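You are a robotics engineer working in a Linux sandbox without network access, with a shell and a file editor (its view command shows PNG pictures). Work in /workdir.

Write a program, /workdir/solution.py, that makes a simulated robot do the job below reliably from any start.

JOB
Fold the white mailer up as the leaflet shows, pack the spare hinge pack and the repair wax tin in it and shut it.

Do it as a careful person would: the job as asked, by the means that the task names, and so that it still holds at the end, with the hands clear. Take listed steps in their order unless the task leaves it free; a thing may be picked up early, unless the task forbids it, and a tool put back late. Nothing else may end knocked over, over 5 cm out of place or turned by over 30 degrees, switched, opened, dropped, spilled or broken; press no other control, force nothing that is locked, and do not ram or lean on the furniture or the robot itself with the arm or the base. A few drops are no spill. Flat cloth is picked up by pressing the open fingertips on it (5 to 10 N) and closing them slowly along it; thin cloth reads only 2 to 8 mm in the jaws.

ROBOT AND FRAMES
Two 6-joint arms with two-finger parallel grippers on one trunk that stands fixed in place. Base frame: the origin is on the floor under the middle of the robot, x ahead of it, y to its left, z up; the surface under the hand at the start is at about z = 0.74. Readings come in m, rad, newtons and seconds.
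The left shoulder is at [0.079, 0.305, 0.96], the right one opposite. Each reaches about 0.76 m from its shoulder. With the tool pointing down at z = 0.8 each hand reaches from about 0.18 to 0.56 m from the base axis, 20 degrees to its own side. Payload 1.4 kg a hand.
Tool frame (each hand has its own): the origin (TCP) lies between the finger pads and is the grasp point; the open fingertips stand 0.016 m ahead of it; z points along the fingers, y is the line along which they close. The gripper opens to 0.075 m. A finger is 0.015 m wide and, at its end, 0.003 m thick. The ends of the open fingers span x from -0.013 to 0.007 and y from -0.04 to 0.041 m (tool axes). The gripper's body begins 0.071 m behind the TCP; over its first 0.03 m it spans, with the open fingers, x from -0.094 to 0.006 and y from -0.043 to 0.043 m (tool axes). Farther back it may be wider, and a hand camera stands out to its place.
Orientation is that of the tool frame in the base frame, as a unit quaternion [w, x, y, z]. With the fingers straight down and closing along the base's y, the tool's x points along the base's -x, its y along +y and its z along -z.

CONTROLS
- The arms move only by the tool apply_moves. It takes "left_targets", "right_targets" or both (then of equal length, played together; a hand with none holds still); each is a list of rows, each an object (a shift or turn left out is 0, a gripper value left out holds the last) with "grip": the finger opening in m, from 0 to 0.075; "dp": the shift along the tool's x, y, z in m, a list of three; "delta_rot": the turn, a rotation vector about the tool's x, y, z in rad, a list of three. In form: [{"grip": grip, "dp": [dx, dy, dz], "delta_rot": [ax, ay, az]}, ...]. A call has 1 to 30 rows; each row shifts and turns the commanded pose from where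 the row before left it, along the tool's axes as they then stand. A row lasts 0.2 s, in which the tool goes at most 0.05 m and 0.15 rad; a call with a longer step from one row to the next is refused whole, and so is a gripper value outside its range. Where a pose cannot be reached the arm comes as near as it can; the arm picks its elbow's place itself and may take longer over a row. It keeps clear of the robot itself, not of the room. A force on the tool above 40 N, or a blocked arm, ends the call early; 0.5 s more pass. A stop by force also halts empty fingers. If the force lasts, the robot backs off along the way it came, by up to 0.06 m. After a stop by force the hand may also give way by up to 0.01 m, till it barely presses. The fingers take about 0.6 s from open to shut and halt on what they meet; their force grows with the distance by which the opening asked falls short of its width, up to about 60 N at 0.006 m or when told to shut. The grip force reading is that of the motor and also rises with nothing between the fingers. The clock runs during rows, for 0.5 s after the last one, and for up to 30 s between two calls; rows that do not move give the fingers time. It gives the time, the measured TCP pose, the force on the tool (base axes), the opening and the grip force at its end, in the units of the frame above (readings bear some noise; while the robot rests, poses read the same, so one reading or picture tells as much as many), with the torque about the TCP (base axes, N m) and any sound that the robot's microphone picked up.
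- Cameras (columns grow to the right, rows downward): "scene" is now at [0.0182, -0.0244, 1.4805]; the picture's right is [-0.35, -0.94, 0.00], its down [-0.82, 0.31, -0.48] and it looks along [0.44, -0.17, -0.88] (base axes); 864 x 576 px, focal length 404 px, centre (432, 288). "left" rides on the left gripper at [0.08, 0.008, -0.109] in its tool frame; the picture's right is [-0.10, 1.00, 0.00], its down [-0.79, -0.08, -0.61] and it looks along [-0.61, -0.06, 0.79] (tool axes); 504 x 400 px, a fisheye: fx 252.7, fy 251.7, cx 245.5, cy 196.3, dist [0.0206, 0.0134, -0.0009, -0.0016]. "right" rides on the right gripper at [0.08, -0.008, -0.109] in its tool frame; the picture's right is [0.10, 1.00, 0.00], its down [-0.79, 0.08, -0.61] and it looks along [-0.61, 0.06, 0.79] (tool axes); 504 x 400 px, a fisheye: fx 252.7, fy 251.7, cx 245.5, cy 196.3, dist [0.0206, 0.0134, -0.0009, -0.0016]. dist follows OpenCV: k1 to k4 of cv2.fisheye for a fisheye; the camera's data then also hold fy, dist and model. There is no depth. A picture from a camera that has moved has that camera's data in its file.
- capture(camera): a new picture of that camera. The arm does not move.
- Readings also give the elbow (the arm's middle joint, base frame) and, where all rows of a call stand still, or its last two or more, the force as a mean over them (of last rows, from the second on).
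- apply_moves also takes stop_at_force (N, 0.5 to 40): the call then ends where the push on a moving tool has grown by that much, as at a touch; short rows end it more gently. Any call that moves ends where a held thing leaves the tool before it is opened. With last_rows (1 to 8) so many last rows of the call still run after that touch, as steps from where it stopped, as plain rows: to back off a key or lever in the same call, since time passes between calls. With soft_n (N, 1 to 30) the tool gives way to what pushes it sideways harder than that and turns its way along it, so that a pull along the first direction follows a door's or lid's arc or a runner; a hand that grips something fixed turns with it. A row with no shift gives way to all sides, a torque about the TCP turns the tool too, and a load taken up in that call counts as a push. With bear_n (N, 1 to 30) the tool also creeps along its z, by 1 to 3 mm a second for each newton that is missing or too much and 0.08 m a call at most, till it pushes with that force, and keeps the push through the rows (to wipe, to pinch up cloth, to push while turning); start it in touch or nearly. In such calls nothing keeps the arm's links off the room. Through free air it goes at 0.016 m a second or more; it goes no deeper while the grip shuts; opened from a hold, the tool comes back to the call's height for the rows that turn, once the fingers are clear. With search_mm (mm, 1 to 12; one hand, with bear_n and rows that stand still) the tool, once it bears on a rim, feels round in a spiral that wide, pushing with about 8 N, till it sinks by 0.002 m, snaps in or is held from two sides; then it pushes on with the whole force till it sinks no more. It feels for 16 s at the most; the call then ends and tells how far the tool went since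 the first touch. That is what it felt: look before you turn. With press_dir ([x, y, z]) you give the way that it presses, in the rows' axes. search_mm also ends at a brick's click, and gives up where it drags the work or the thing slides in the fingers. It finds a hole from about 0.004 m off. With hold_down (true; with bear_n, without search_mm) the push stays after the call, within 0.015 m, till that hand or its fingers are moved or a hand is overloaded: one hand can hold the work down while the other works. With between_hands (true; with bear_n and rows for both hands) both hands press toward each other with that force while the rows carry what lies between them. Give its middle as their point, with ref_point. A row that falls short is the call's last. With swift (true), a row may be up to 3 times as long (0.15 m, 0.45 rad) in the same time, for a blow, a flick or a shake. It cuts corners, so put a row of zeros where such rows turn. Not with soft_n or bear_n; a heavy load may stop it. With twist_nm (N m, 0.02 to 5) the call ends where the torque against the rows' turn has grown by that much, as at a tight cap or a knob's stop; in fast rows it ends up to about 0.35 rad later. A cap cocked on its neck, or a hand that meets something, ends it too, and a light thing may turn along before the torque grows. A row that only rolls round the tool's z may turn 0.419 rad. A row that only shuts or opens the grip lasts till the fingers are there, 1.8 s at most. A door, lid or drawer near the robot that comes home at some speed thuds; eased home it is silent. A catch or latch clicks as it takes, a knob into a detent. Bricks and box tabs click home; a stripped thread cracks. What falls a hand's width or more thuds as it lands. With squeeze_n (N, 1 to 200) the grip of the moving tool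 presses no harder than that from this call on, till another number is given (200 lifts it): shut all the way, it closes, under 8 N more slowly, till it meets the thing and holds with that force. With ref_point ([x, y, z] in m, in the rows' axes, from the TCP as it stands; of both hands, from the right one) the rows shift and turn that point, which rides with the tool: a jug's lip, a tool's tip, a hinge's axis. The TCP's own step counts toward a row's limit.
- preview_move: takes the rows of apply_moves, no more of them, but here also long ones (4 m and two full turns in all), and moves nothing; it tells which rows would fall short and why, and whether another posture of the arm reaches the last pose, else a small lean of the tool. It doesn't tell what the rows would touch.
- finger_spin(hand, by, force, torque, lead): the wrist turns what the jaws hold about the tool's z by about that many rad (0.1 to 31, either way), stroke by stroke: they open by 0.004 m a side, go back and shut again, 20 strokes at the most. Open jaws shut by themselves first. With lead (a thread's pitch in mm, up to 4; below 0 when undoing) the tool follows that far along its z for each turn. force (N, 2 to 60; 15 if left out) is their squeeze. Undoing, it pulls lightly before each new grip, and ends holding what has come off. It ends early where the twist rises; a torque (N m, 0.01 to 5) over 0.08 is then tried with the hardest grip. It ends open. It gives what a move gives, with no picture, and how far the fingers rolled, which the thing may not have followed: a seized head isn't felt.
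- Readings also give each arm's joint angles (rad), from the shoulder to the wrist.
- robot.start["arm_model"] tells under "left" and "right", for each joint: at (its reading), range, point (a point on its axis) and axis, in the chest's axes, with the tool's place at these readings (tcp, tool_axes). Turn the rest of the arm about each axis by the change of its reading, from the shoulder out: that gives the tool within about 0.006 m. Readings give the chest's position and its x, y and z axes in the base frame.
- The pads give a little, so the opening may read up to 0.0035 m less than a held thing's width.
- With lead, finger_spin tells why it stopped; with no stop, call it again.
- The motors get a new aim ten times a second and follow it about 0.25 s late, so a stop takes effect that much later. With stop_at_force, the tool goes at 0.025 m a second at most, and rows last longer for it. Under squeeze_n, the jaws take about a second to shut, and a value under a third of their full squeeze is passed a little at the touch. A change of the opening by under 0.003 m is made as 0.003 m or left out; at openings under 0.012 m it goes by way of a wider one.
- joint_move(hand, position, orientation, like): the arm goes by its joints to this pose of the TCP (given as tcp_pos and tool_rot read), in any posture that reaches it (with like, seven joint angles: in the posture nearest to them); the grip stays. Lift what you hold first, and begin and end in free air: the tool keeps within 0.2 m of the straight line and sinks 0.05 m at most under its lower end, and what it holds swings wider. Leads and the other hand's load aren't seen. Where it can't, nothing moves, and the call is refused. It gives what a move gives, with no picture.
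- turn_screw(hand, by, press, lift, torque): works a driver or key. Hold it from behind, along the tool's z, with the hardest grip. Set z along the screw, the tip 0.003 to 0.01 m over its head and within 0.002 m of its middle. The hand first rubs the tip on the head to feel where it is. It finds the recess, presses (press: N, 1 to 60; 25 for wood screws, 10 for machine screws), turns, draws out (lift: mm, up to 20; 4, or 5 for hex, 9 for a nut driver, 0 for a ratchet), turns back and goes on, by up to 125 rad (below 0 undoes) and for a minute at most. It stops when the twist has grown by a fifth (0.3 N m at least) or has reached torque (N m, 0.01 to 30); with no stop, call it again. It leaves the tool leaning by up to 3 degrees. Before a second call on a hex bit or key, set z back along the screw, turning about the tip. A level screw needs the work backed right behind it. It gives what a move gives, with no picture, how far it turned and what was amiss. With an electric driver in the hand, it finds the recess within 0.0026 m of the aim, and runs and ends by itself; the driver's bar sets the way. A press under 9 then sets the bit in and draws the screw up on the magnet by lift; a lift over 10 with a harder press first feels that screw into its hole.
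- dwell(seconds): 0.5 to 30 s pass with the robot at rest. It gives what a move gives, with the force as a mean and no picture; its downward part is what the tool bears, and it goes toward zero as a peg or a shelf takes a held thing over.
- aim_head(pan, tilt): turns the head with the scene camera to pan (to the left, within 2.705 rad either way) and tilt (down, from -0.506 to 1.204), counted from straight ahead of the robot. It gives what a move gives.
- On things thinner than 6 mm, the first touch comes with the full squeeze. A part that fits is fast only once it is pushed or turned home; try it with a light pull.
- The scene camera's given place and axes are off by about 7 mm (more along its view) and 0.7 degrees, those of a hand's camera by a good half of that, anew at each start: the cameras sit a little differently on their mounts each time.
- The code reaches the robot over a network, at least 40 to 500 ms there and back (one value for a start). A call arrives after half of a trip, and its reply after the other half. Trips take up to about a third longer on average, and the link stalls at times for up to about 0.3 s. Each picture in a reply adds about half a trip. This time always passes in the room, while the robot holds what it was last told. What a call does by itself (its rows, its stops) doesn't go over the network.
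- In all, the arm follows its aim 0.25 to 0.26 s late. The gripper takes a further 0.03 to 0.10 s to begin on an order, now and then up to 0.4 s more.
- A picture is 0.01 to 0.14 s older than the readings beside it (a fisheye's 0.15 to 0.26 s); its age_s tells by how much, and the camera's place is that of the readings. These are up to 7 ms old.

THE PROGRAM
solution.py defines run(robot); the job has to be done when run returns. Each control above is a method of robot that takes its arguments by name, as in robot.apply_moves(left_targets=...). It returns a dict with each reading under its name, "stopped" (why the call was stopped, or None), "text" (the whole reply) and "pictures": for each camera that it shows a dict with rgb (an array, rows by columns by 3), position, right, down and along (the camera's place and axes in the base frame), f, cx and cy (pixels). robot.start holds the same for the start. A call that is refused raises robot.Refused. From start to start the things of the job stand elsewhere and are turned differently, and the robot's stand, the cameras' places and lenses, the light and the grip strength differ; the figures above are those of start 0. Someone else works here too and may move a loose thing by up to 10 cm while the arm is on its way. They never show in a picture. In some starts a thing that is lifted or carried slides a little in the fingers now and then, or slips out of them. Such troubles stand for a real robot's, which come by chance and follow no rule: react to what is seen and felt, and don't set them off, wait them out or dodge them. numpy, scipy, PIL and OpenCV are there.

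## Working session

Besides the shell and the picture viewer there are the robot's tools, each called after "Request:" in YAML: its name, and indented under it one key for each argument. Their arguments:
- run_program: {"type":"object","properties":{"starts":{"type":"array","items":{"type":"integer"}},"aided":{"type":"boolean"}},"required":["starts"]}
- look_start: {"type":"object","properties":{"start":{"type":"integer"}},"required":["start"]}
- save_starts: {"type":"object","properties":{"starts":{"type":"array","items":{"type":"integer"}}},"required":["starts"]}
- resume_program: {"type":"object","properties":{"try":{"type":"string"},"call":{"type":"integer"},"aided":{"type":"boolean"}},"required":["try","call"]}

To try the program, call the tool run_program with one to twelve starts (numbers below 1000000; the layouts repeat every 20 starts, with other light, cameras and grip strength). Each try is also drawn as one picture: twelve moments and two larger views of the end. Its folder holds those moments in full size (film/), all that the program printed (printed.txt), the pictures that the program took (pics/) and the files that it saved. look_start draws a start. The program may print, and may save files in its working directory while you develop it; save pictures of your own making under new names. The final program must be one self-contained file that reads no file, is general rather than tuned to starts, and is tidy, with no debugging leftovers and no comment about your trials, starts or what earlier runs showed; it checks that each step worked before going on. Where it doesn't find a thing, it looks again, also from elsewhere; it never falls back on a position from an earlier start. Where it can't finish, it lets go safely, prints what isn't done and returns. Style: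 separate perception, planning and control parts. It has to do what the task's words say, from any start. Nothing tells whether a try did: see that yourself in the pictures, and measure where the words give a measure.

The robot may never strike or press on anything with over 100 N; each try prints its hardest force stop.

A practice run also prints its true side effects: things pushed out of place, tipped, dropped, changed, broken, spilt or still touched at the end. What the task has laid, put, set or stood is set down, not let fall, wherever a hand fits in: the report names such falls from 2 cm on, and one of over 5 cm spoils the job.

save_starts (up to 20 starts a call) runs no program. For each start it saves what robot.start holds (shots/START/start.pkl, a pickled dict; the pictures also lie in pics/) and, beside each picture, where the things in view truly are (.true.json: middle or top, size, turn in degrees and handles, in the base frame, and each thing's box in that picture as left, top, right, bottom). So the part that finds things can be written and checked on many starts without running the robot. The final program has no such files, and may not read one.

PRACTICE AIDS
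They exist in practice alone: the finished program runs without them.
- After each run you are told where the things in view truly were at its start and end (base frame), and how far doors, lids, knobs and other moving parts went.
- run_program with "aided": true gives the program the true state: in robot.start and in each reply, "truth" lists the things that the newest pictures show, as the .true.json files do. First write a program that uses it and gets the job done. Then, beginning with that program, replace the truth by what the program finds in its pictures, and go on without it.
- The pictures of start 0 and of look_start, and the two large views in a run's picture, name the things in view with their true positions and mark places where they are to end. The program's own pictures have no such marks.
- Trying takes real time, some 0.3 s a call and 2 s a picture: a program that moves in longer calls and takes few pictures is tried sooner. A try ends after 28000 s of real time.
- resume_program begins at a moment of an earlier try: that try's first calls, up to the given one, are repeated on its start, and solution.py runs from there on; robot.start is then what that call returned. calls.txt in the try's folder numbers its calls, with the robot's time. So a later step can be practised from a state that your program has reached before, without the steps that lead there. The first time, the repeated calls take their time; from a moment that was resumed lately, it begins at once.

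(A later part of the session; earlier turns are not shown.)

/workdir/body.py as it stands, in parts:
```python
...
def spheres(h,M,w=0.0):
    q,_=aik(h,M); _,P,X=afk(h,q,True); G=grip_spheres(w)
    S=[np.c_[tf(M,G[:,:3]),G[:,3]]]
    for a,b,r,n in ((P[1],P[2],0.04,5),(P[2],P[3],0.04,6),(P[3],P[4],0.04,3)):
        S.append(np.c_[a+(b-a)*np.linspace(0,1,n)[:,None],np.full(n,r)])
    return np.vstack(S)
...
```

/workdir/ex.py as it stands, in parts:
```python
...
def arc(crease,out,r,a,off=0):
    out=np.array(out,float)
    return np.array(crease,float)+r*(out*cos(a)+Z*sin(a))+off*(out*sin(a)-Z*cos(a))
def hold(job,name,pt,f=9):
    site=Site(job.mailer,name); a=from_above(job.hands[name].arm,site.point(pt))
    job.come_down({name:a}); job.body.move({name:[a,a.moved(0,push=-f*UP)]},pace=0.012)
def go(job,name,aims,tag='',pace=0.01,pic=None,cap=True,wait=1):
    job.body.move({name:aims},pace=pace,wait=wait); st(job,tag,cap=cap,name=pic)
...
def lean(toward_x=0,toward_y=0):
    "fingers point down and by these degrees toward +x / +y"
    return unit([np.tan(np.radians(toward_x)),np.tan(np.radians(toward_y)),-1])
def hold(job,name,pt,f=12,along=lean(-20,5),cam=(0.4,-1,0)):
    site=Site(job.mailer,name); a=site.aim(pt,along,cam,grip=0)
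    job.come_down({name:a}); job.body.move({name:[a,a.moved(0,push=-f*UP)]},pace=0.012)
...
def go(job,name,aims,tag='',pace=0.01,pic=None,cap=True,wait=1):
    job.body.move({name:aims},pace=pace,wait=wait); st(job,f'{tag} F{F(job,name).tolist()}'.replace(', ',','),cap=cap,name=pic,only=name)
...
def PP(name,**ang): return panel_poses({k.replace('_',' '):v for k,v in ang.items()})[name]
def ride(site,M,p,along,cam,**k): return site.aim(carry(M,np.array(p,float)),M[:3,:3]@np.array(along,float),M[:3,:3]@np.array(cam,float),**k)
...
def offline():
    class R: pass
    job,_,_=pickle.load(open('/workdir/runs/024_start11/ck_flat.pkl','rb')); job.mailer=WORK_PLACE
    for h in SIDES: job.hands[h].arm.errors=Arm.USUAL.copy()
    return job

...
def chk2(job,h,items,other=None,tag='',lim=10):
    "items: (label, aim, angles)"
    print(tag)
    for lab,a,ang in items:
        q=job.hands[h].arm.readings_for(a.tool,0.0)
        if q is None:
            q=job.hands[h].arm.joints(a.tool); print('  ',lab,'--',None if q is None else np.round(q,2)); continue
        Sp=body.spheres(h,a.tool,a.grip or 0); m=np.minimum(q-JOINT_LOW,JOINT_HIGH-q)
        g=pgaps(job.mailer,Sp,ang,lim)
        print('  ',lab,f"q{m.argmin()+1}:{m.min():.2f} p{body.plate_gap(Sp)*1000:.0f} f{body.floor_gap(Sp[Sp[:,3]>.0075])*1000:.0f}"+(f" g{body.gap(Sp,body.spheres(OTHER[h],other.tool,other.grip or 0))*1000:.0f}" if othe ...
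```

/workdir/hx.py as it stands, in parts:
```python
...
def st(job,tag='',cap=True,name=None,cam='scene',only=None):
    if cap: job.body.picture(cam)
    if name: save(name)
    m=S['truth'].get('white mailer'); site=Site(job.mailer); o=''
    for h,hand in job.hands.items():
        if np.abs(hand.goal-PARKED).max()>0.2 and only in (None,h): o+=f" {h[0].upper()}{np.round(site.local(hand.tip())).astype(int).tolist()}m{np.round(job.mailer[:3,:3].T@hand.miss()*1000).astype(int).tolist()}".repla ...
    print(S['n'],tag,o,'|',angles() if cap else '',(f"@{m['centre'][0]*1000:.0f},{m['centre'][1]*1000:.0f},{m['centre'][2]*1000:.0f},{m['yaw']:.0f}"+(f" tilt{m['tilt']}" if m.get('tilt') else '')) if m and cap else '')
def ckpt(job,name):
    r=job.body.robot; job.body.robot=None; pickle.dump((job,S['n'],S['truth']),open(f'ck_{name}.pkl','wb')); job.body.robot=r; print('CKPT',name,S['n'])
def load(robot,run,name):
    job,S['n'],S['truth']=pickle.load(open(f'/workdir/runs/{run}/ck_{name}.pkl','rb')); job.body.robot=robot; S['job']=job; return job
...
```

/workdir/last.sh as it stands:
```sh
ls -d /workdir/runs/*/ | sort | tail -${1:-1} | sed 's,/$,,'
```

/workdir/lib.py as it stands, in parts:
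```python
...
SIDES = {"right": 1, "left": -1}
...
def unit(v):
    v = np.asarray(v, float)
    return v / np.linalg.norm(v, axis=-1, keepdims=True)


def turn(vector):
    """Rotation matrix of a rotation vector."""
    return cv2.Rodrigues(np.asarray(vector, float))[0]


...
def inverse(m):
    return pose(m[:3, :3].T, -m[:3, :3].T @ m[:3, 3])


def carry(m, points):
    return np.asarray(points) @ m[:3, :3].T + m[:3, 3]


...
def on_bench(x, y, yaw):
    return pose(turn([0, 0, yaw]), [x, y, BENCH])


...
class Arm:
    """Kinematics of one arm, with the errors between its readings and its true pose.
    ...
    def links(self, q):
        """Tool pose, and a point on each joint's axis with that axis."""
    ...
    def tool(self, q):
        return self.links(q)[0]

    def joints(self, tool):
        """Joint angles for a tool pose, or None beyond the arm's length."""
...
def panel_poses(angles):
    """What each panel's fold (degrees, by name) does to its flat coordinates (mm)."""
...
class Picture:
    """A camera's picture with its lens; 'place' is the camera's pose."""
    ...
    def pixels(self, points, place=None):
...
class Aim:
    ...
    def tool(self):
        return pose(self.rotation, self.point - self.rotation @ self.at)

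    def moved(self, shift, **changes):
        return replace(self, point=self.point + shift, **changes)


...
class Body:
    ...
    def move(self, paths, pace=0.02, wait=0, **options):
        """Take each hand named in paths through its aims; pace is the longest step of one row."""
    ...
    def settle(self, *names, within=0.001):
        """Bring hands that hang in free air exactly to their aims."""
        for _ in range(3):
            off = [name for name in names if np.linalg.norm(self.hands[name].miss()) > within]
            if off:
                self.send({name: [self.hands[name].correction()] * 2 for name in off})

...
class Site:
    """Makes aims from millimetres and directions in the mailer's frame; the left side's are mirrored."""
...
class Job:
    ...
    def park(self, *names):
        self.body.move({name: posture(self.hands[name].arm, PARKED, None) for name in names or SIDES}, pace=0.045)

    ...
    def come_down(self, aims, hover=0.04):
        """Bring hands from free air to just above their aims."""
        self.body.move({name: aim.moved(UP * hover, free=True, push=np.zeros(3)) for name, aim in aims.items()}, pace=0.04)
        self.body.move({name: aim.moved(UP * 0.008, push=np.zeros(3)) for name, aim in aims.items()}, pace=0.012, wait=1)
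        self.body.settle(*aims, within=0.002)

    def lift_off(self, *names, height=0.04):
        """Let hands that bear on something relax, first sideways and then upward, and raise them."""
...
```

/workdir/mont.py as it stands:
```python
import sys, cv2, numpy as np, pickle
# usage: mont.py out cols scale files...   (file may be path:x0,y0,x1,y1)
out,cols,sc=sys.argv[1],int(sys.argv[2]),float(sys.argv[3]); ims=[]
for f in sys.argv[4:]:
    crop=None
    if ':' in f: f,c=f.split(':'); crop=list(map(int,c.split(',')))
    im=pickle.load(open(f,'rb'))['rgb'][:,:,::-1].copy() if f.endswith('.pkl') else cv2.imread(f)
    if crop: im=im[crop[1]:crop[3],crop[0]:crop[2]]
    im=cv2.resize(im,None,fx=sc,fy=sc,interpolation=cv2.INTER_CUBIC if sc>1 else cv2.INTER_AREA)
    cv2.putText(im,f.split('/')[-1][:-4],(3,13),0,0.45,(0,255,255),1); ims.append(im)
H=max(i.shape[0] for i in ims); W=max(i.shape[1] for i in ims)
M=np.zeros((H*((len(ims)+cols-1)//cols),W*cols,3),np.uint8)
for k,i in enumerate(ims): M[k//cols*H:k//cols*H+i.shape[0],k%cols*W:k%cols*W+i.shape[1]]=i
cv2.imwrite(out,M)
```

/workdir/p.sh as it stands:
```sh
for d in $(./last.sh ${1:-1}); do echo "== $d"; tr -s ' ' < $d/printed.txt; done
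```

```bash
cd /workdir && sh p.sh
```

```text
== /workdir/runs/034_start11
93 hold L[-33,12,4]m[-3,-3,1] | @354,-6,741,-90
104 pried F[5.4,-6.1,2.0] R[130,93,57]m[5,1,-4]w70.1 | rbe=66 @354,-6,741,-90
106 off F[-1.3,5.5,-1.2] R[186,93,50]m[1,1,-6]w69.9 | rbe=31 @354,-6,741,-90
108 before F[-1.3,-4.8,1.1] R[164,107,38]m[2,1,-4]w48.9 | rbe=31 @354,-6,741,-90
110 around F[0.5,5.1,-2.9] R[125,107,16]m[2,1,-7]w12.0 | rbe=39 @354,-6,741,-90
112 pinch F[-1.0,6.0,0.0] R[121,107,20]m[-2,1,-4]w2.1 | rbe=49 @354,-6,741,-90
52.5
114 15 F[-0.4,7.2,-1.8] R[121,102,30]m[-2,3,-3]w2.1 | B=15 rbe=49 @354,-6,741,-90
 -0.64
116 30 F[-1.0,6.9,-1.6] R[121,93,38]m[-2,3,-2]w2.1 | B=30 rbe=50 @354,-6,741,-90
 -0.66
118 45 F[-1.6,5.4,-2.5] R[121,82,44]m[-2,3,-1]w2.1 | B=45 rbe=50 @354,-6,741,-90
 -0.61
120 60 F[-2.3,5.5,-5.2] R[121,70,46]m[-1,3,0]w2.1 | B=60 rbe=50 @354,-6,741,-90
 -0.52
122 68 F[-1.8,3.5,2.7] R[123,62,46]m[0,1,0]w2.1 | B=66 L=-9 rbe=50 @353,-6,741,-91
 -1.04
124 back F[0.2,-3.9,0.0] R[123,84,42]m[0,2,-1]w2.1 | B=39 L=-2 rbe=50 @353,-6,741,-91
126 open F[-1.7,-3.8,1.0] R[166,74,58]m[0,1,-3]w40.3 | B=28 L=-2 rbe=32 @353,-7,741,-91
CKPT back1 126
132 hold R[167,75,58]m[1,1,-2]w40.3 L[-198,21,3]m[-3,1,0] | B=28 L=-2? rbe=32 @353,-7,742,-91
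134 under F[1.1,5.8,-3.2] R[133,216,36]m[0,-2,-3] | B=28 L=-2 rbe=32 @353,-7,742,-91
136 35 F[1.9,5.9,-2.3] R[128,206,74]m[2,3,-2] | B=32 lfe=2 lo=2 rbe=32 rw=2 @353,-6,747,-91 tilt2
138 50 F[0.6,0.7,-2.2] R[117,183,104]m[4,4,-1] | B=40 lfe=3 lo=3 rbe=32 rw=5 @353,-6,755,-91 tilt6
140 65 F[1.5,1.5,-2.3] R[108,155,128]m[4,6,1] | B=50 L=3 lfe=3 lo=4 lt=3 li=2 rbe=32 rw=8 @353,-5,762,-91 tilt8
142 80 F[2.6,7.4,-1.5] R[106,117,141]m[4,7,-1] | B=64 L=5 lfe=3 lbe=-2 lo=4 lt=2 li=2 rbe=32 rw=12 @353,-5,761,-91 tilt8
144 100 F[2.8,5.6,-1.0] R[101,63,143]m[2,5,0] | B=92 L=6 rbe=32 rw=2 @353,-7,742,-91
146 120 F[1.5,5.9,0.1] R[95,20,136]m[-1,10,10] | B=107 L=12 lfe=2 lo=2 rbe=32 ro=-10 rw=2 @353,-7,746,-91 tilt2
148 140 F[2.3,4.2,-0.9] R[96,-22,97]m[3,5,4] | B=107 L=8 rbe=3 ro=-2 rt=2 @353,-7,743,-91 tilt1
150 155 F[5.3,-0.1,6.4] R[96,-39,67]m[4,6,6] | B=107? L=25 lbe=-5 rbe=-4 @353,-7,741,-91
152 168 F[5.6,1.8,6.4] R[96,-45,36]m[6,9,5] | B=107? L=47 lbe=-11 rbe=-12 @353,-7,741,-91
154 140 F[-0.6,-0.3,-2.1] R[93,-24,94]m[-1,3,2] | B=107? L=28 @353,-7,742,-91
156 110 F[-2.3,-4.3,1.7] R[96,36,138]m[-1,2,2] | B=93 L=24 @353,-7,742,-91
158 80 F[-1.1,-4.5,1.6] R[101,112,142]m[-1,1,1] | B=82 L=23 @353,-7,742,-91
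160 out F[-3.3,-6.2,1.4] R[184,137,134]m[0,1,0] | B=82 L=23 @353,-7,742,-91
CKPT back2 160
 
```

```bash
cd /workdir && R=runs/034_start11; python mont.py tmp/a.png 3 1.1 $(for n in p68 u s80 s120 s140 s168 r140 r80 out; do echo $R/$n.pkl:240,100,680,440; done)
```

```text
(no output)
```

View /workdir/tmp/a.png

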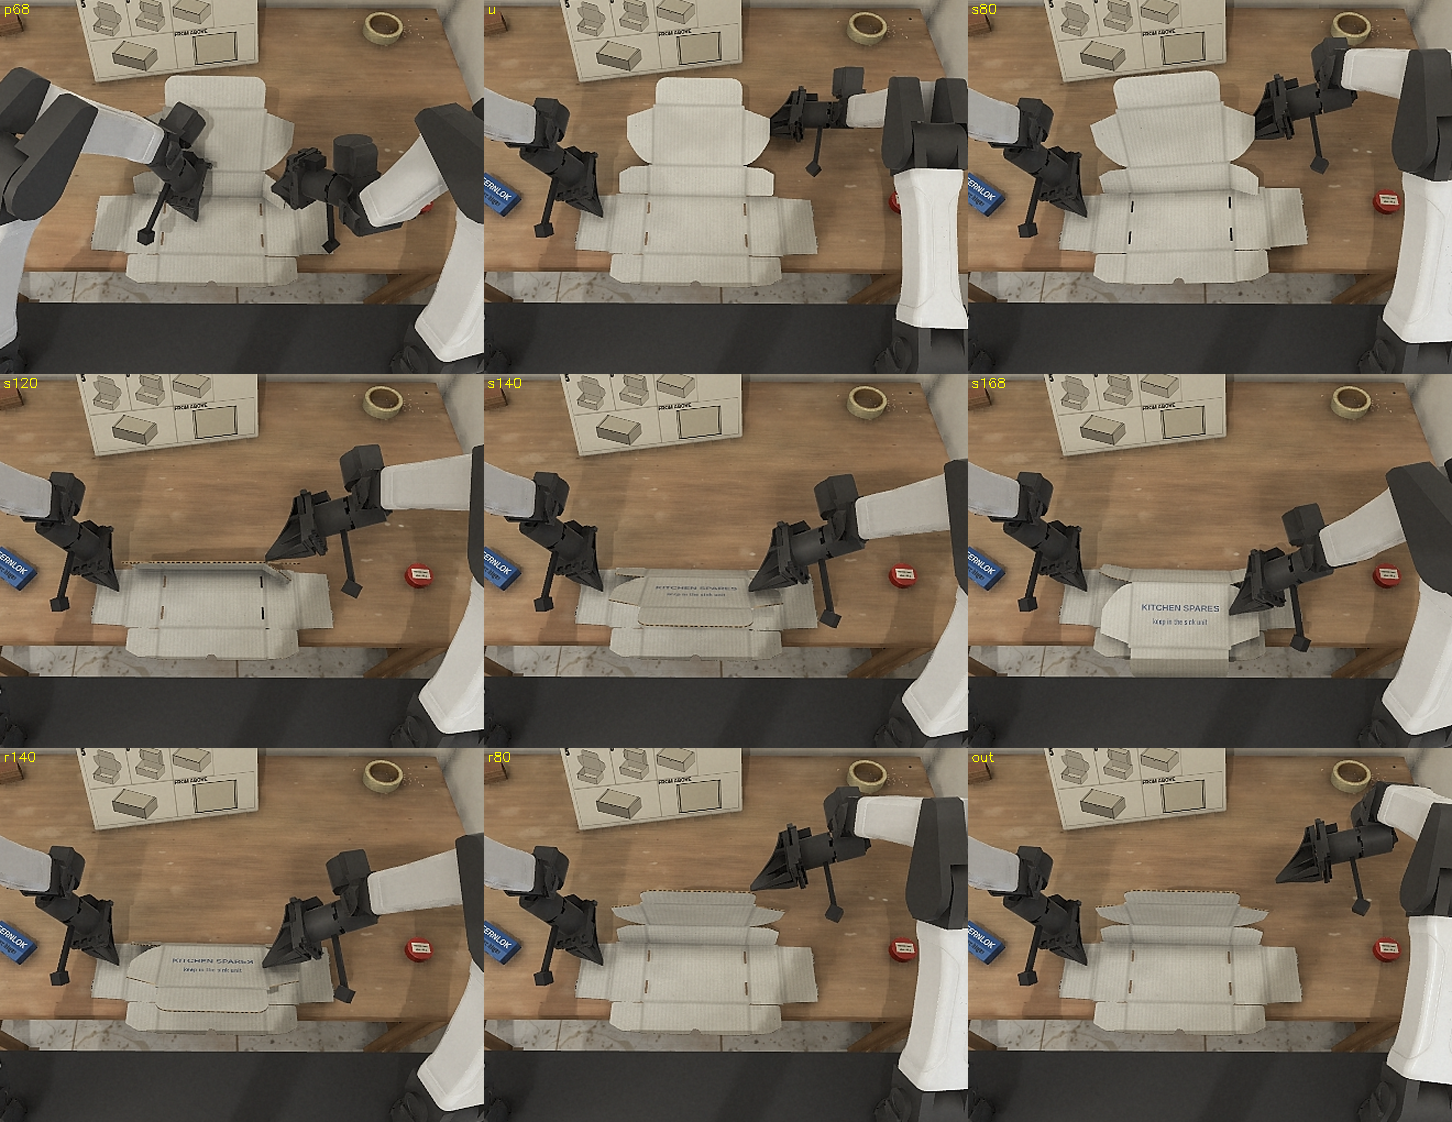

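```bash
cd /workdir
cat > tmp/t.py <<'EOF'
import sys; sys.path.insert(0,'/workdir')
from ex import *
job=offline(); R=Site(job.mailer,'right'); L=Site(job.mailer,'left')
def out(el,yy=0): return unit([-cos(el),np.tan(np.radians(yy)),-sin(el)])
I=np.interp
it=[]
for t in (20,30,45,60,75,90,105,120,135,150,160):
    al=out(I(t,[30,90,150],[18,25,45]),I(t,[30,75],[15,0])); 
    it.append((t,R.aim(carry(PP('back',back=t),[I(t,[15,30,60,130],[135,130,105,85]),I(t,[30,80,130],[222,205,128]),I(t,[30,60,120,150],[-15,-20,-8,-3])]),al,-Y),{'back':t}))
chk2(job,'right',it,tag='sweep')
a=L.aim((45,-10,3),lean(-25,15),(0.3,-1,0))
chk2(job,'left',[(t,a,{'back':t}) for t in (60,70,80)],tag=f'hold')
for x in (0.40,):
  job.mailer=on_bench(x,0,-np.pi/2); R=Site(job.mailer,'right'); L=Site(job.mailer,'left')
  H=L.aim((50,25,3),lean(-30,35),(0.5,-1,0))
  for cam in ((0.5,-1,0),(1,-0.3,0),(-1,-0.3,0)):
    for ln in (lean(-30,35),lean(-20,25),lean(-35,20)):
      H=L.aim((50,20,3),ln,cam)
      chk2(job,'left',[(t,H,{'back':85,'front':t}) for t in (110,)],tag=f'hold {cam} {ln}')
  H=L.aim((50,20,3),lean(-20,25),(1,-0.3,0))
  for e,pre in ((50,0),(60,0),(60,-10),(70,-10),(70,-20)):
    it=[]
    for t in (0,20,40,50,60):
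        ang={'front':t,'right front ear':e,'back':85}
        it.append((t,ride(R,panel_poses(ang)['right front ear'],(133,-112,1.5),(-cos(pre),-sin(pre),0),-Y),ang))
    chk2(job,'right',it,tag=(x,e,pre),other=H)
EOF
python tmp/t.py
```

```text
sweep
   20 q5:0.35 p282 f24 rw-3#2 [-0.0, 1.2, 1.3, -0.0, 0.4, 0.6]
   30 q5:0.36 p270 f50 rw-5#2 [-0.0, 1.1, 1.4, -0.1, 0.4, 0.6]
   45 q5:0.35 p256 f82 rw-7#4 [0.0, 1.0, 1.4, 0.2, 0.4, 0.5]
   60 q5:0.36 p238 f108 rw-5#7 [0.0, 0.9, 1.4, 0.5, 0.4, 0.3]
   75 q5:0.37 p215 f126 rw2#7 [0.1, 0.9, 1.4, 0.7, 0.4, 0.2]
   90 q5:0.40 p176 f122 rw6#4 [0.1, 0.7, 1.7, 0.5, 0.4, 0.2]
   105 q5:0.49 p145 f107 L7#0 rw7#2 [0.1, 0.7, 1.9, 0.4, 0.5, 0.3]
   120 q5:0.59 p128 f83 L4#0 rw6#1 [0.2, 0.7, 1.9, 0.3, 0.6, 0.3]
   135 q5:0.68 p120 f63 B2#0 L3#0 rw5#1 rbe9#1 [0.2, 0.7, 2.0, 0.3, 0.7, 0.3]
   150 q5:0.77 p107 f52 B0#0 L1#0 rw5#1 rbe9#1 [0.2, 0.7, 2.0, 0.2, 0.8, 0.3]
   160 q5:0.77 p102 f42 B0#0 L1#0 rw6#1 rbe9#1 [0.2, 0.7, 2.1, 0.2, 0.8, 0.3]
hold
   60 q3:0.84 p60 f27 O-1#0 [0.6, 0.5, 2.2, -0.1, 1.3, 0.4]
   70 q3:0.84 p60 f27 O-1#0 [0.6, 0.5, 2.2, -0.1, 1.3, 0.4]
   80 q3:0.84 p60 f27 O-1#0 [0.6, 0.5, 2.2, -0.1, 1.3, 0.4]
hold (0.5, -1, 0) [-0.4275  0.5185 -0.7405]
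   110 q3:0.80 p132 f22 O-1#0 F4#32 [0.6, 0.6, 2.3, -0.5, 1.5, 0.2]
hold (0.5, -1, 0) [-0.3133  0.4013 -0.8607]
   110 q3:1.02 p128 f27 O-1#0 L3#28 [0.6, 0.6, 2.0, -0.1, 1.5, 0.2]
hold (0.5, -1, 0) [-0.5497  0.2857 -0.785 ]
   110 q3:1.00 p139 f23 O-2#0 B6#12 L-5#28 lw-13#28 [0.4, 0.7, 2.1, -0.1, 1.2, 0.2]
hold (1, -0.3, 0) [-0.4275  0.5185 -0.7405]
   110 q3:0.76 p153 f21 O-2#0 F-10#32 lfe6#42 [0.7, 0.6, 2.3, -0.5, 1.6, -0.7]
hold (1, -0.3, 0) [-0.3133  0.4013 -0.8607]
   110 q3:0.98 p180 f26 O-1#0 F-3#32 [0.7, 0.6, 2.1, -0.1, 1.6, -0.7]
hold (1, -0.3, 0) [-0.5497  0.2857 -0.785 ]
   110 q3:0.92 p200 f24 O-1#0 F0#32 lfe9#32 [0.5, 0.6, 2.1, -0.2, 1.2, -0.7]
hold (-1, -0.3, 0) [-0.4275  0.5185 -0.7405]
   110 q6:0.36 p140 f15 O-2#0 F-18#34 lfe-14#34 [0.4, 0.7, 2.4, -0.7, 1.4, 1.7]
hold (-1, -0.3, 0) [-0.3133  0.4013 -0.8607]
   110 q6:0.32 p163 f21 O-2#0 F-9#34 lfe-1#34 [0.5, 0.6, 2.2, -0.2, 1.5, 1.7]
hold (-1, -0.3, 0) [-0.5497  0.2857 -0.785 ]
   110 q6:0.43 p170 f13 O-2#0 F-1#34 lfe-2#34 lbe2#26 [0.3, 0.7, 2.2, -0.3, 1.1, 1.6]
(0.4, 50, 0)
   0 q3:0.65 p25 f41 g132 rfe-4#1 [0.2, 0.5, 2.4, 0.1, 0.9, 0.3]
   20 q5:0.78 p79 f45 g131 rfe-4#1 [0.2, 0.7, 2.0, 0.6, 0.8, 0.2]
   40 q4:0.40 p145 f24 g127 rfe-4#3 [0.2, 1.0, 1.6, 1.1, 0.8, 0.2]
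   50 q4:0.14 p177 f11 g123 rfe-4#2 ri8#26 [0.2, 1.2, 1.4, 1.4, 0.8, 0.1]
   60 -- [0.15 1.33 1.13 1.65 0.75 0.11]
(0.4, 60, 0)
   0 q3:0.69 p25 f48 g112 rfe-4#0 [0.3, 0.4, 2.4, 0.2, 1.1, 0.4]
   20 q4:0.82 p88 f52 g111 rfe-4#2 [0.3, 0.7, 2.0, 0.7, 1.0, 0.3]
   40 q4:0.30 p158 f36 g112 rfe-4#3 [0.2, 1.0, 1.5, 1.2, 0.9, 0.2]
   50 q4:0.03 p188 f21 g115 rfe-4#2 rbe6#28 [0.2, 1.2, 1.2, 1.5, 0.9, 0.2]
   60 -- [0.21 1.4  0.93 1.78 0.87 0.13]
(0.4, 60, -10)
   0 q3:0.50 p3 f48 g120 rfe-4#1 [0.4, 0.3, 2.6, -0.1, 1.2, 0.5]
   20 q3:0.89 p60 f58 g116 rfe-4#0 [0.3, 0.5, 2.2, 0.5, 1.0, 0.4]
   40 q4:0.55 p132 f54 g113 rfe-4#0 [0.2, 0.8, 1.7, 1.0, 0.9, 0.4]
   50 q4:0.30 p168 f41 g114 rfe-4#2 [0.2, 1.0, 1.5, 1.2, 0.9, 0.3]
   60 q4:0.03 p196 f25 g114 rfe-4#1 rbe-2#28 [0.2, 1.2, 1.2, 1.5, 0.9, 0.3]
(0.4, 70, -10)
   0 q3:0.59 p3 f53 g99 rfe-4#0 [0.5, 0.3, 2.5, 0.1, 1.3, 0.5]
   20 q4:0.94 p67 f63 g94 rfe-4#0 [0.4, 0.5, 2.1, 0.6, 1.2, 0.5]
   40 q4:0.43 p142 f60 g92 rfe-4#0 [0.3, 0.8, 1.6, 1.1, 1.1, 0.4]
   50 q4:0.17 p178 f50 g94 rw-12#55 rfe-4#1 [0.3, 1.0, 1.3, 1.4, 1.0, 0.3]
   60 -- [0.28 1.27 1.   1.64 1.03 0.27]
(0.4, 70, -20)
   0 q3:0.42 p-16 f52 g108 rfe-4#0 [0.5, 0.2, 2.6, -0.2, 1.5, 0.6]
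   20 q3:0.81 p39 f68 g99 rfe-4#0 [0.4, 0.4, 2.2, 0.4, 1.3, 0.6]
   40 q4:0.66 p114 f67 g93 rfe-4#1 [0.3, 0.7, 1.8, 0.9, 1.1, 0.5]
   50 q4:0.40 p152 f63 g92 rw6#56 rfe-4#1 [0.3, 0.9, 1.5, 1.1, 1.1, 0.4]
   60 q4:0.14 p188 f52 g95 rw-15#56 rfe-4#1 rbe5#28 [0.3, 1.1, 1.3, 1.4, 1.1, 0.4]
```

```bash
cd /workdir && cat > tmp/ov.py <<'EOF'
import sys; sys.path.insert(0,'/workdir')
from ex import *
ims=[]
for f in sys.argv[1:]:
    d=pickle.load(open(f,'rb')); P=Picture(d); P.place=d['head']; hands=pickle.loads(d['hands']); s=2.2
    im=cv2.resize(P.rgb[:,:,::-1].copy(),None,fx=s,fy=s,interpolation=cv2.INTER_CUBIC)
    im=np.clip(255*(im/255.)**0.6,0,255).astype(np.uint8)
    for h,hand in hands.items():
        Sp=body.spheres(h,hand.tool(),hand.width); px=P.pixels(Sp[:,:3]); z=carry(inverse(P.place),Sp[:,:3])[:,2]
        for p,r in zip(px,Sp[:,3]/z*P.focal[0]): cv2.circle(im,tuple(((p+.5)*s).astype(int)),int(r*s),(0,255,255),1,cv2.LINE_AA)
    ims.append(im[int(100*s):int(380*s),int(150*s):int(800*s)])
cv2.imwrite('/workdir/tmp/a.png',np.vstack(ims))
EOF
python tmp/ov.py runs/034_start11/p68.pkl runs/034_start11/s140.pkl
```

```text
(no output)
```

View /workdir/tmp/a.png

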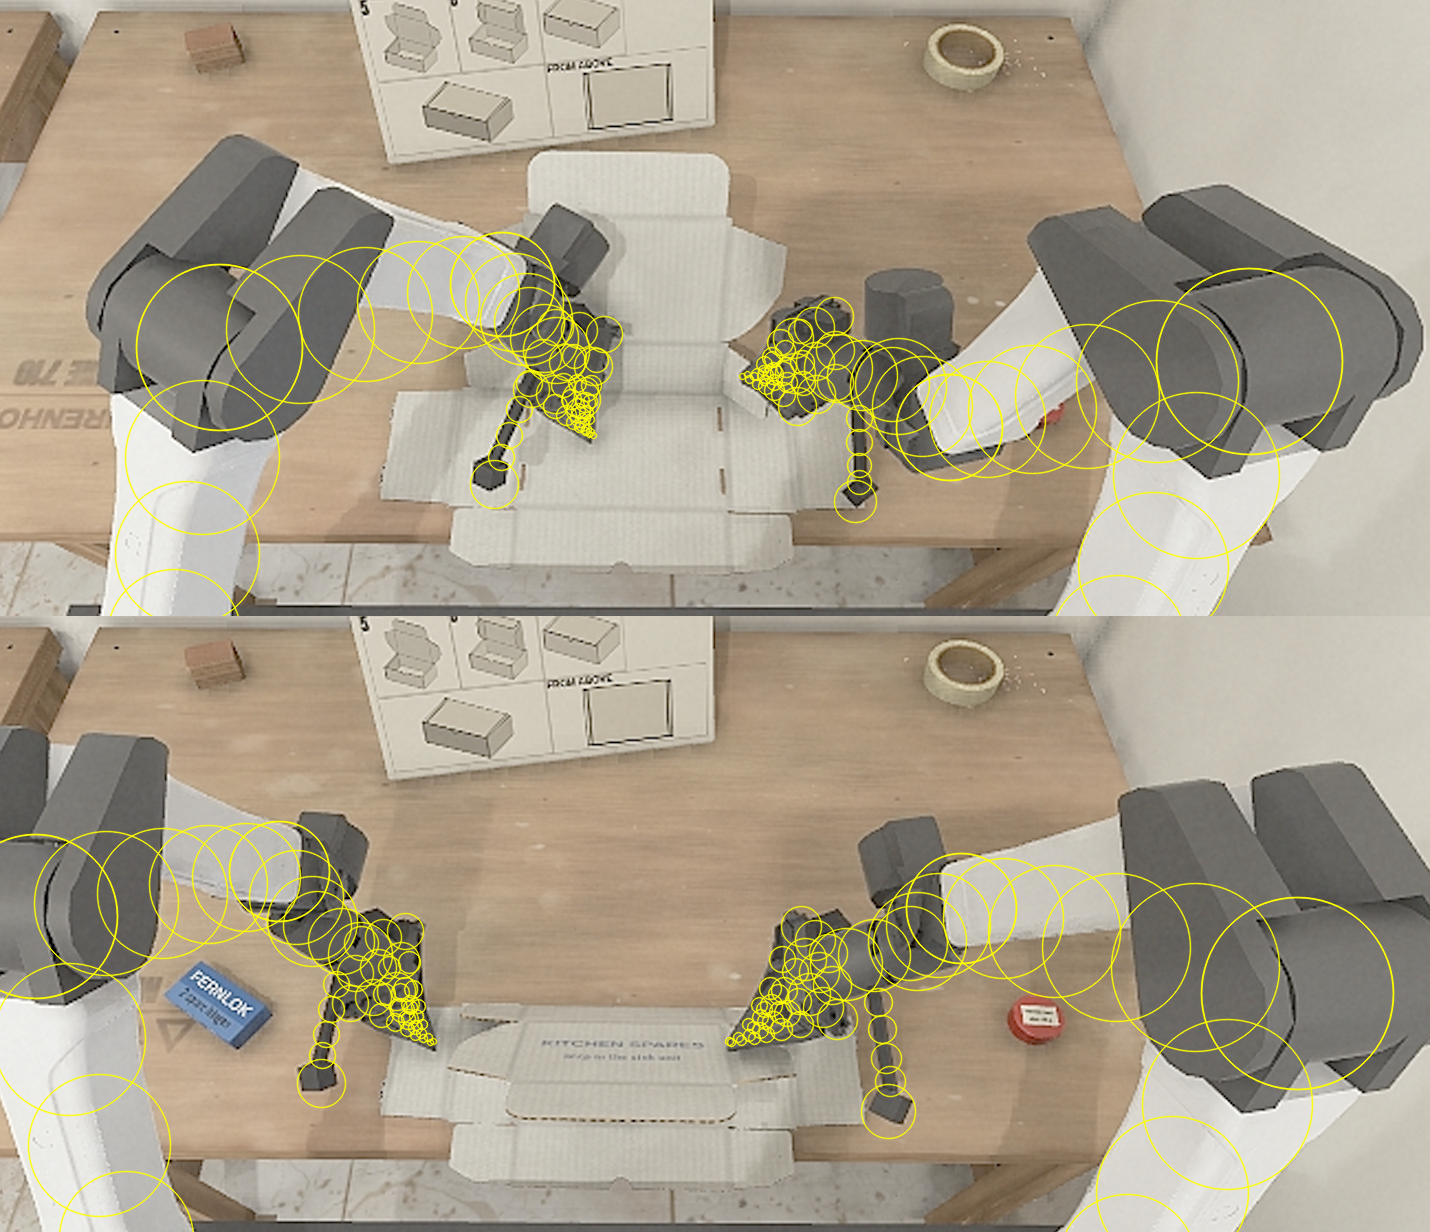

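```bash
cd /workdir && cat > body.py <<'EOF'
"""sphere model of the arm"""
from lib import *
from functools import lru_cache
@lru_cache(None)
def grip_spheres(w=0.0):
    S=[]
    for s in (-1,1):
        for z,xs,r,y in ((12,(-3,),4,2),(2,(-3,),5,3),(-10,(-2,-13),6,4),(-22,(-3,-16,-28),8,5),(-36,(-5,-22,-40),10,8),(-52,(-7,-30,-62),12,13)):
            S+=[(x,s*(y+w*500),z,r) for x in xs]
    S+=[(x,y,-84,16) for x in (-78,-44,-10) for y in (-28,0,28)]
    S+=[(-44,0,z,31) for z in (-105,-130,-160)]
    S+=[(x,0,-127,12) for x in (0,25,50,70)]+[(92,0,-120,19)]
    return np.array(S,float)/1000
ARMS={h:Arm(h) for h in SIDES}
NAMES=['f%d'%z for s in (0,1) for z,n in ((4,1),(14,1),(26,2),(38,3),(52,3),(68,3)) for _ in range(n)]+['body']*9+['mot']*3+['stalk']*4+['cam']+['q5']*2+['arm']*14
def spheres(h,M,w=0.0):
    arm=ARMS[h]; q=arm.joints(M)
    _,P,D=arm.links(q); G=grip_spheres(round(float(w),3)); out=-arm.sign*D[4]
    S=[np.c_[carry(M,G[:,:3]),G[:,3]],np.array([[*(P[4]+out*d),0.032] for d in (0.045,0.068)])]
    d=unit(P[3]-P[2]); fz=turn(D[1]*np.arctan2(0.06,0.245))@np.cross(d,D[1])
    for a,b,r,n in ((P[1],P[2],0.045,5),(P[2]+0.05*fz,P[3],0.036,6),(P[3],P[4],0.036,3)):
        S.append(np.c_[a+(b-a)*np.linspace(0,1,n)[:,None],np.full(n,r)])
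    return np.vstack(S)
def gap(A,Bs): return (np.linalg.norm(A[:,None,:3]-Bs[None,:,:3],axis=-1)-A[:,None,3]-Bs[None,:,3]).min()
def plate_gap(S):
    S=S[:-14]; lo=np.array([-0.078,-0.405,0.86]); hi=np.array([0.145,0.405,0.893])
    return (np.linalg.norm(S[:,:3]-np.clip(S[:,:3],lo,hi),axis=1)-S[:,3]).min()
def floor_gap(S,z=0.74): return (S[:,2]-S[:,3]).min()-z
EOF
sed -i "s/f'{k}{v\[0\]}#{v\[1\]%13 if v\[1\]<26 else v\[1\]}'/f'{k}{v[0]}:{body.NAMES[v[1]]}'/" ex.py; grep -n NAMES ex.py | head -2; python tmp/ov.py runs/034_start11/p68.pkl runs/034_start11/s140.pkl
```

```text
67:        print('  ',lab,f"q{m.argmin()+1}:{m.min():.2f} p{body.plate_gap(Sp)*1000:.0f} f{body.floor_gap(Sp[Sp[:,3]>.0075])*1000:.0f}"+(f" g{body.gap(Sp,body.spheres(OTHER[h],other.tool,other.grip or 0))*1000:.0f}" if other else ''),' '.join(f'{k}{v[0]}:{body.NAMES[v[1]]}' for k,v in g.items()),np.round(q,1).tolist())
```

View /workdir/tmp/a.png

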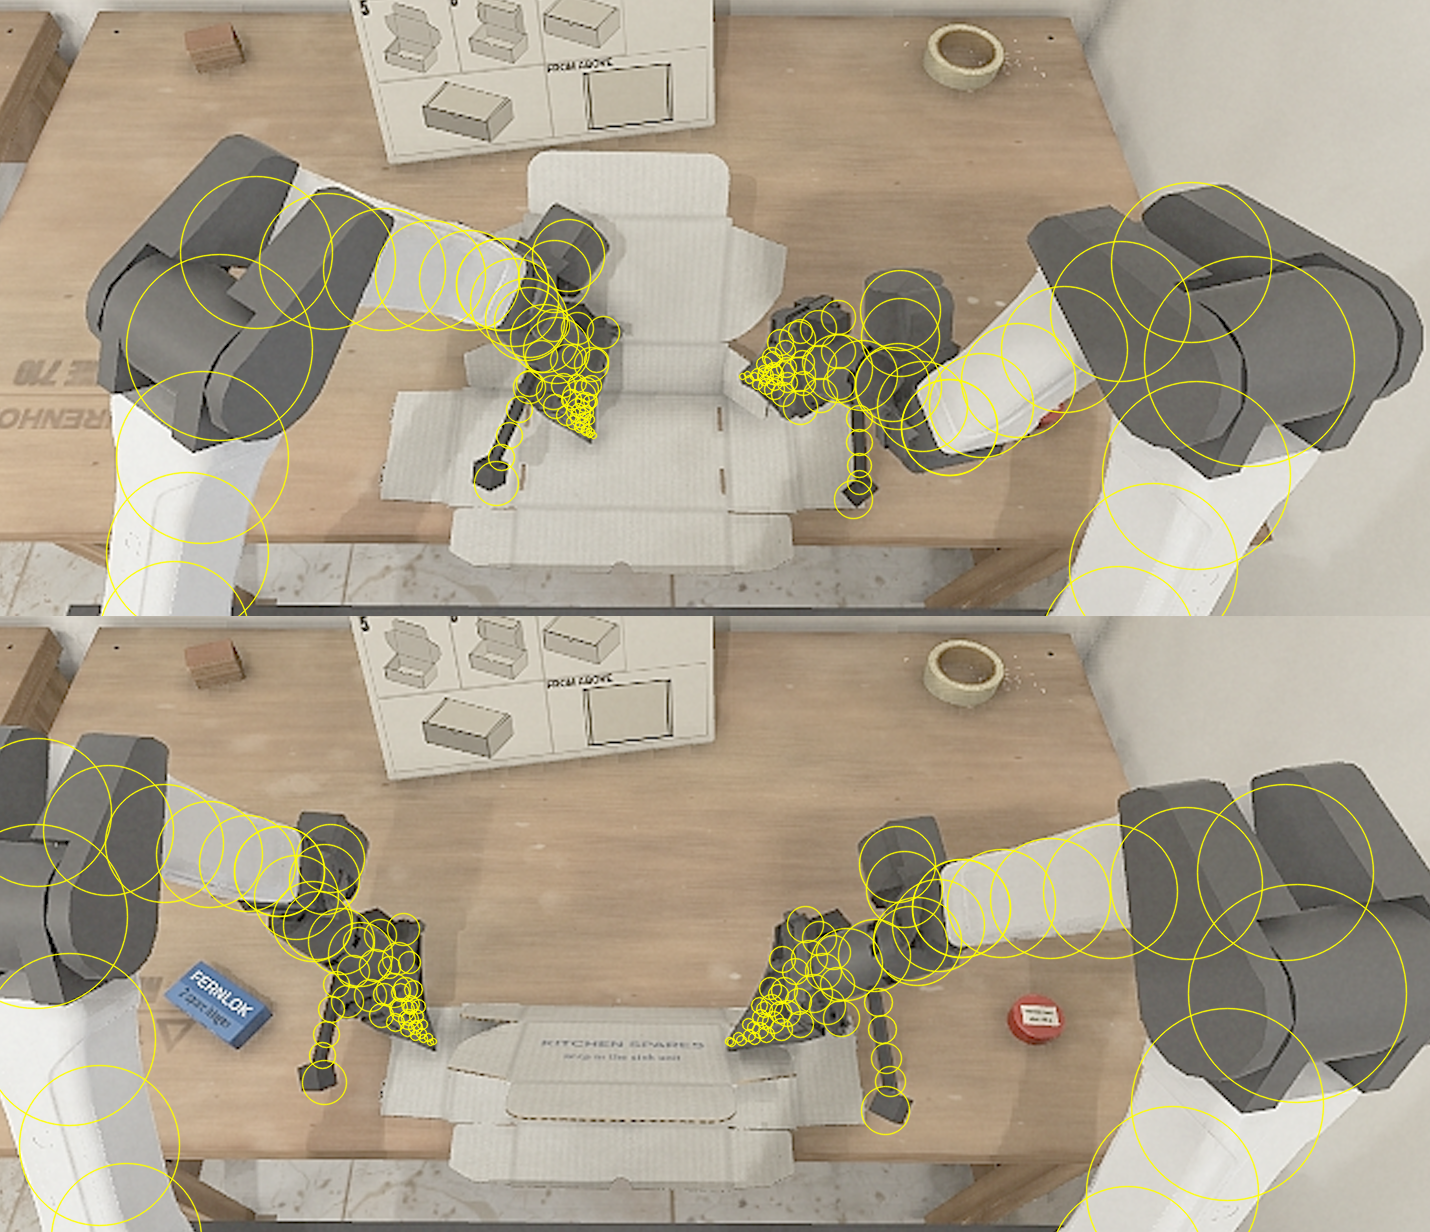

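```bash
cd /workdir && cat > tmp/t.py <<'EOF'
import sys; sys.path.insert(0,'/workdir')
from ex import *
job=offline(); I=np.interp
job.mailer=on_bench(0.36,0,-np.pi/2); R=Site(job.mailer,'right'); L=Site(job.mailer,'left')
H=L.aim((30,25,3),lean(-25,0),(0.4,-1,0))
chk2(job,'left',[(t,H,{'front':t}) for t in (110,150)],tag=f'hold')
for e,pre in ((45,10),(55,10),(65,10),(55,14)):
    it=[]
    for t in (0,20,30,35,40,45):
        ang={'front':t,'right front ear':e}
        it.append((t,ride(R,panel_poses(ang)['right front ear'],(133,-110,1.5),(-cos(pre),-sin(pre),0),-Y),ang))
    chk2(job,'right',it,tag=(e,pre),other=H)
for cam in ((1,-0.3,0),(-1,-0.5,0)):
    it=[]
    for t in (15,30,60,90,120,150):
        it.append((t,R.aim(carry(PP('front',front=t),[45,-I(t,[15,60],[128,120]),I(t,[15,30,60,90],[-12,-12,-8,-3])]),lean(-15,I(t,[15,60],[8,15])),cam),{'front':t}))
    chk2(job,'right',it,tag=cam,other=H)
EOF
python tmp/t.py
```

```text
hold
   110 q4:1.12 p132 f27 O-1:f4 [0.5, 0.8, 1.7, 0.4, 1.2, 0.2]
   150 q4:1.12 p132 f27 O-1:f4 [0.5, 0.8, 1.7, 0.4, 1.2, 0.2]
(45, 10)
   0 q3:0.68 p16 f33 g182 rfe-5:f38 [0.2, 0.6, 2.4, 0.3, 0.8, 0.1]
   20 q5:0.67 p66 f26 g175 rfe-5:f38 [0.2, 0.8, 2.0, 0.8, 0.7, 0.0]
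   30 q4:0.52 p95 f14 g174 rfe-4:f38 [0.2, 0.9, 1.8, 1.0, 0.7, 0.0]
   35 q4:0.40 p110 f8 g173 rfe-5:f38 ri5:body [0.2, 1.0, 1.7, 1.1, 0.7, -0.0]
   40 q4:0.28 p125 f1 g174 rfe-5:f38 ro9:f68 rt9:f68 ri-2:body [0.2, 1.1, 1.7, 1.3, 0.7, -0.0]
   45 q4:0.16 p140 f-5 g173 rfe-4:f38 ro4:f68 rt4:f68 ri-8:body [0.2, 1.2, 1.6, 1.4, 0.7, -0.1]
(55, 10)
   0 q3:0.70 p16 f41 g165 rfe-5:f38 [0.3, 0.5, 2.4, 0.3, 0.9, 0.2]
   20 q4:0.72 p76 f39 g156 rfe-5:f38 [0.2, 0.8, 2.0, 0.8, 0.8, 0.2]
   30 q4:0.47 p109 f28 g154 rfe-4:f38 [0.2, 0.9, 1.8, 1.1, 0.8, 0.1]
   35 q4:0.35 p124 f21 g154 rfe-4:f38 [0.2, 1.0, 1.7, 1.2, 0.8, 0.1]
   40 q4:0.23 p140 f14 g154 rfe-5:f38 [0.2, 1.1, 1.6, 1.3, 0.8, 0.1]
   45 q4:0.11 p149 f6 g154 rfe-5:f38 rt7:body ri3:body [0.2, 1.2, 1.5, 1.4, 0.8, 0.0]
(65, 10)
   0 q3:0.75 p18 f47 g147 rfe-5:f38 [0.4, 0.4, 2.3, 0.4, 1.1, 0.4]
   20 q4:0.65 p86 f48 g136 rfe-5:f38 [0.3, 0.7, 1.9, 0.9, 1.0, 0.3]
   30 q4:0.40 p120 f38 g134 rfe-5:f38 [0.3, 0.9, 1.7, 1.1, 0.9, 0.2]
   35 q4:0.28 p136 f33 g134 rfe-5:f38 [0.3, 1.0, 1.6, 1.3, 0.9, 0.2]
   40 q4:0.16 p147 f25 g133 rfe-5:f38 [0.3, 1.1, 1.5, 1.4, 0.9, 0.1]
   45 q4:0.03 p150 f16 g134 rfe-5:f38 [0.3, 1.2, 1.3, 1.5, 0.9, 0.1]
(55, 14)
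   0 q3:0.78 p27 f39 g159 rfe-5:f38 [0.3, 0.5, 2.3, 0.4, 0.9, 0.2]
   20 q4:0.61 p87 f34 g153 rfe-5:f38 [0.3, 0.8, 1.9, 0.9, 0.8, 0.1]
   30 q4:0.37 p119 f21 g151 rfe-5:f38 [0.2, 1.0, 1.7, 1.2, 0.8, 0.0]
   35 q4:0.24 p134 f14 g151 rfe-5:f38 [0.2, 1.1, 1.6, 1.3, 0.8, 0.0]
   40 q4:0.12 p146 f6 g151 rfe-5:f38 ro9:body rt5:body ri3:body [0.2, 1.2, 1.5, 1.4, 0.8, -0.0]
   45 -- [ 0.22  1.24  1.37  1.52  0.79 -0.02]
(1, -0.3, 0)
   15 q3:0.70 p25 f32 g96 F-5:f14 [1.0, 0.4, 2.4, 0.1, 1.5, -0.3]
   30 q3:0.70 p25 f47 g98 F-5:f14 [1.0, 0.3, 2.4, 0.1, 1.6, -0.3]
   60 q3:0.73 p40 f70 g100 F-3:f14 [1.0, 0.3, 2.3, 0.2, 1.6, -0.3]
   90 q3:0.82 p70 f82 g80 F-2:f4 [0.9, 0.3, 2.2, 0.3, 1.6, -0.4]
   120 q3:0.89 p98 f77 g58 F0:f4 [0.8, 0.4, 2.2, 0.3, 1.6, -0.5]
   150 q3:0.94 p119 f59 g41 F2:f4 [0.8, 0.5, 2.1, 0.2, 1.6, -0.5]
(-1, -0.5, 0)
   15 q6:0.15 p3 f27 g138 F-5:f14 [0.8, 0.3, 2.6, -0.1, 1.5, 1.9]
   30 q6:0.15 p5 f42 g141 F-5:f14 [0.8, 0.3, 2.6, -0.0, 1.5, 1.9]
   60 q6:0.18 p25 f66 g137 F-3:f14 [0.8, 0.2, 2.6, 0.0, 1.6, 1.9]
   90 q6:0.26 p57 f78 g116 F-2:f4 [0.7, 0.2, 2.5, 0.1, 1.5, 1.8]
   120 q6:0.31 p79 f73 g98 F1:f4 [0.6, 0.3, 2.4, 0.1, 1.5, 1.7]
   150 q6:0.35 p95 f55 g84 F2:f4 [0.6, 0.4, 2.3, 0.1, 1.5, 1.7]
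```

```bash
cd /workdir && cat > fx.py <<'EOF'
from ex import *
I=np.interp
def out(el,yy=0): return unit([-cos(el),np.tan(np.radians(yy)),-sin(el)])
def ear_handle(job,wall,R='right'):
    S_=Site(job.mailer,R); w={'front':-1,'back':1}[wall]; ear=f'right {wall} ear'
    y0=92*w; c=(104.8,y0,1.5); N=5
    A=lambda p,push=(0,0,0): S_.aim(p,lean(-10,-10 if w<0 else 0),-Y,push=push,grip=0.07,finger=X)
    first=A((172,y0,1)); job.come_down({R:first})
    job.body.move({R:first},pace=0.004,wait=1); job.body.settle(R)
    path=[A((168,y0,1),(-N,0,0))]
    for a in (5,10,20,30,45,60,72):
        d=X*cos(a)+Z*sin(a); t=-X*sin(a)+Z*cos(a)
        path.append(A(arc(c,X,63.3,a)-0.5*Z,-d*N*(1 if a<25 else 0.6 if a<50 else 0.4)+1*t))
    go(job,R,path,'pried',pace=0.008)
    go(job,R,[A((127,y0,70)),A((155,y0,70)),A((185,y0,55))],'off')
    e0,pre,top={'front':(60,10,40),'back':(50,15,66)}[wall]
    E=lambda t,x,g,e=e0: ride(S_,panel_poses({wall:t,ear:e})[ear],(x,107*w,1.5),(-cos(pre),-sin(pre),0),-Y,grip=g)
    go(job,R,[E(0,175,0.05,38),E(0,150,0.04,40),E(0,135,0.03,45),E(0,133,0.012)],'around')
    go(job,R,E(0,133,0.0),'pinch',wait=3)
    go(job,R,[E(t,133,0.0) for t in np.linspace(0,top,5)[1:]],top,pace=0.008,pic=wall+'top')
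    go(job,R,[E(0.55*top,133,0.0),E(0.5*top,133,0.02,45),E(0.45*top,180,0.04,38)],'open',pace=0.008)
def front_push(job,R='right'):
    S_=Site(job.mailer,R)
    def W(t,f=1):
        M=PP('front',front=t); N=I(t,[15,45,70],[5,3,0])*f; T=4.5*f*I(t,[15,30],[0.5,1])
        return S_.aim(carry(M,[45,-I(t,[15,60],[128,120]),I(t,[15,30,60,90],[-12,-12,-8,-3])]),lean(-15,I(t,[15,60],[8,15])),(1,-0.3,0),grip=0,push=M[:3,:3]@[0,N,T])
    first=W(15,0).moved(S_.way((0,-0.009,0)))
    job.come_down({R:first},hover=0.05); go(job,R,first,'before',pic='f0')
    for t in (15,25,35,50,70,90,110,130,145,158): go(job,R,W(t),t,pace=0.008,pic=f'f{t}')
    go(job,R,[W(130,0.5),W(100,0),W(70,0)],'back')
    go(job,R,W(70,0).moved(UP*0.05),'up')
def back_sweep(job,R='right'):
    S_=Site(job.mailer,R)
    def W(t,dx=0,f=1):
        M=PP('back',back=t); y=I(t,[30,80,130],[222,205,128])
        return S_.aim(carry(M,[I(t,[15,30,60,130],[135,130,105,85])+dx,y,I(t,[30,60,120,150],[-15,-20,-8,-3])]),out(I(t,[30,90,150],[18,25,45]),I(t,[30,75],[15,0])),-Y,grip=0,push=M[:3,2]*f*I(t,[30,60,150],[0,250,400])/(y-66))
    go(job,R,[W(30,70).moved(0,free=True),W(20,50),W(20)],'under')
    go(job,R,[W(t) for t in (35,50,65,80)],80,pace=0.012)
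    for t in (100,115,130,145,158): go(job,R,W(t),t,pace=0.012,pic=f's{t}')
    go(job,R,[W(130,f=0.5),W(105,f=0),W(75,f=0),W(70,80,f=0)],'out',pace=0.012,pic='out')
EOF
cat > solution.py <<'EOF'
import sys; sys.path.insert(0,'/workdir')
from fx import *
@guard
def run(robot):
    job=load(robot,'024_start11','flat')
    hold(job,'left',(30,25,3),20,along=lean(-25,0))
    ear_handle(job,'front'); ckpt(job,'front1'); front_push(job); ckpt(job,'front2')
    job.lift_off('left',height=0.02); hold(job,'left',(35,5,3),18,along=lean(-25,15))
    ear_handle(job,'back')
    job.lift_off('left',height=0.08); hold(job,'left',(195,20,3),25,along=lean(-25,0),cam=-Y); ckpt(job,'back1')
    back_sweep(job); job.lift_off('left'); job.park(); st(job,'end',name='end'); ckpt(job,'walls')
EOF
```

```text
(no output)
```

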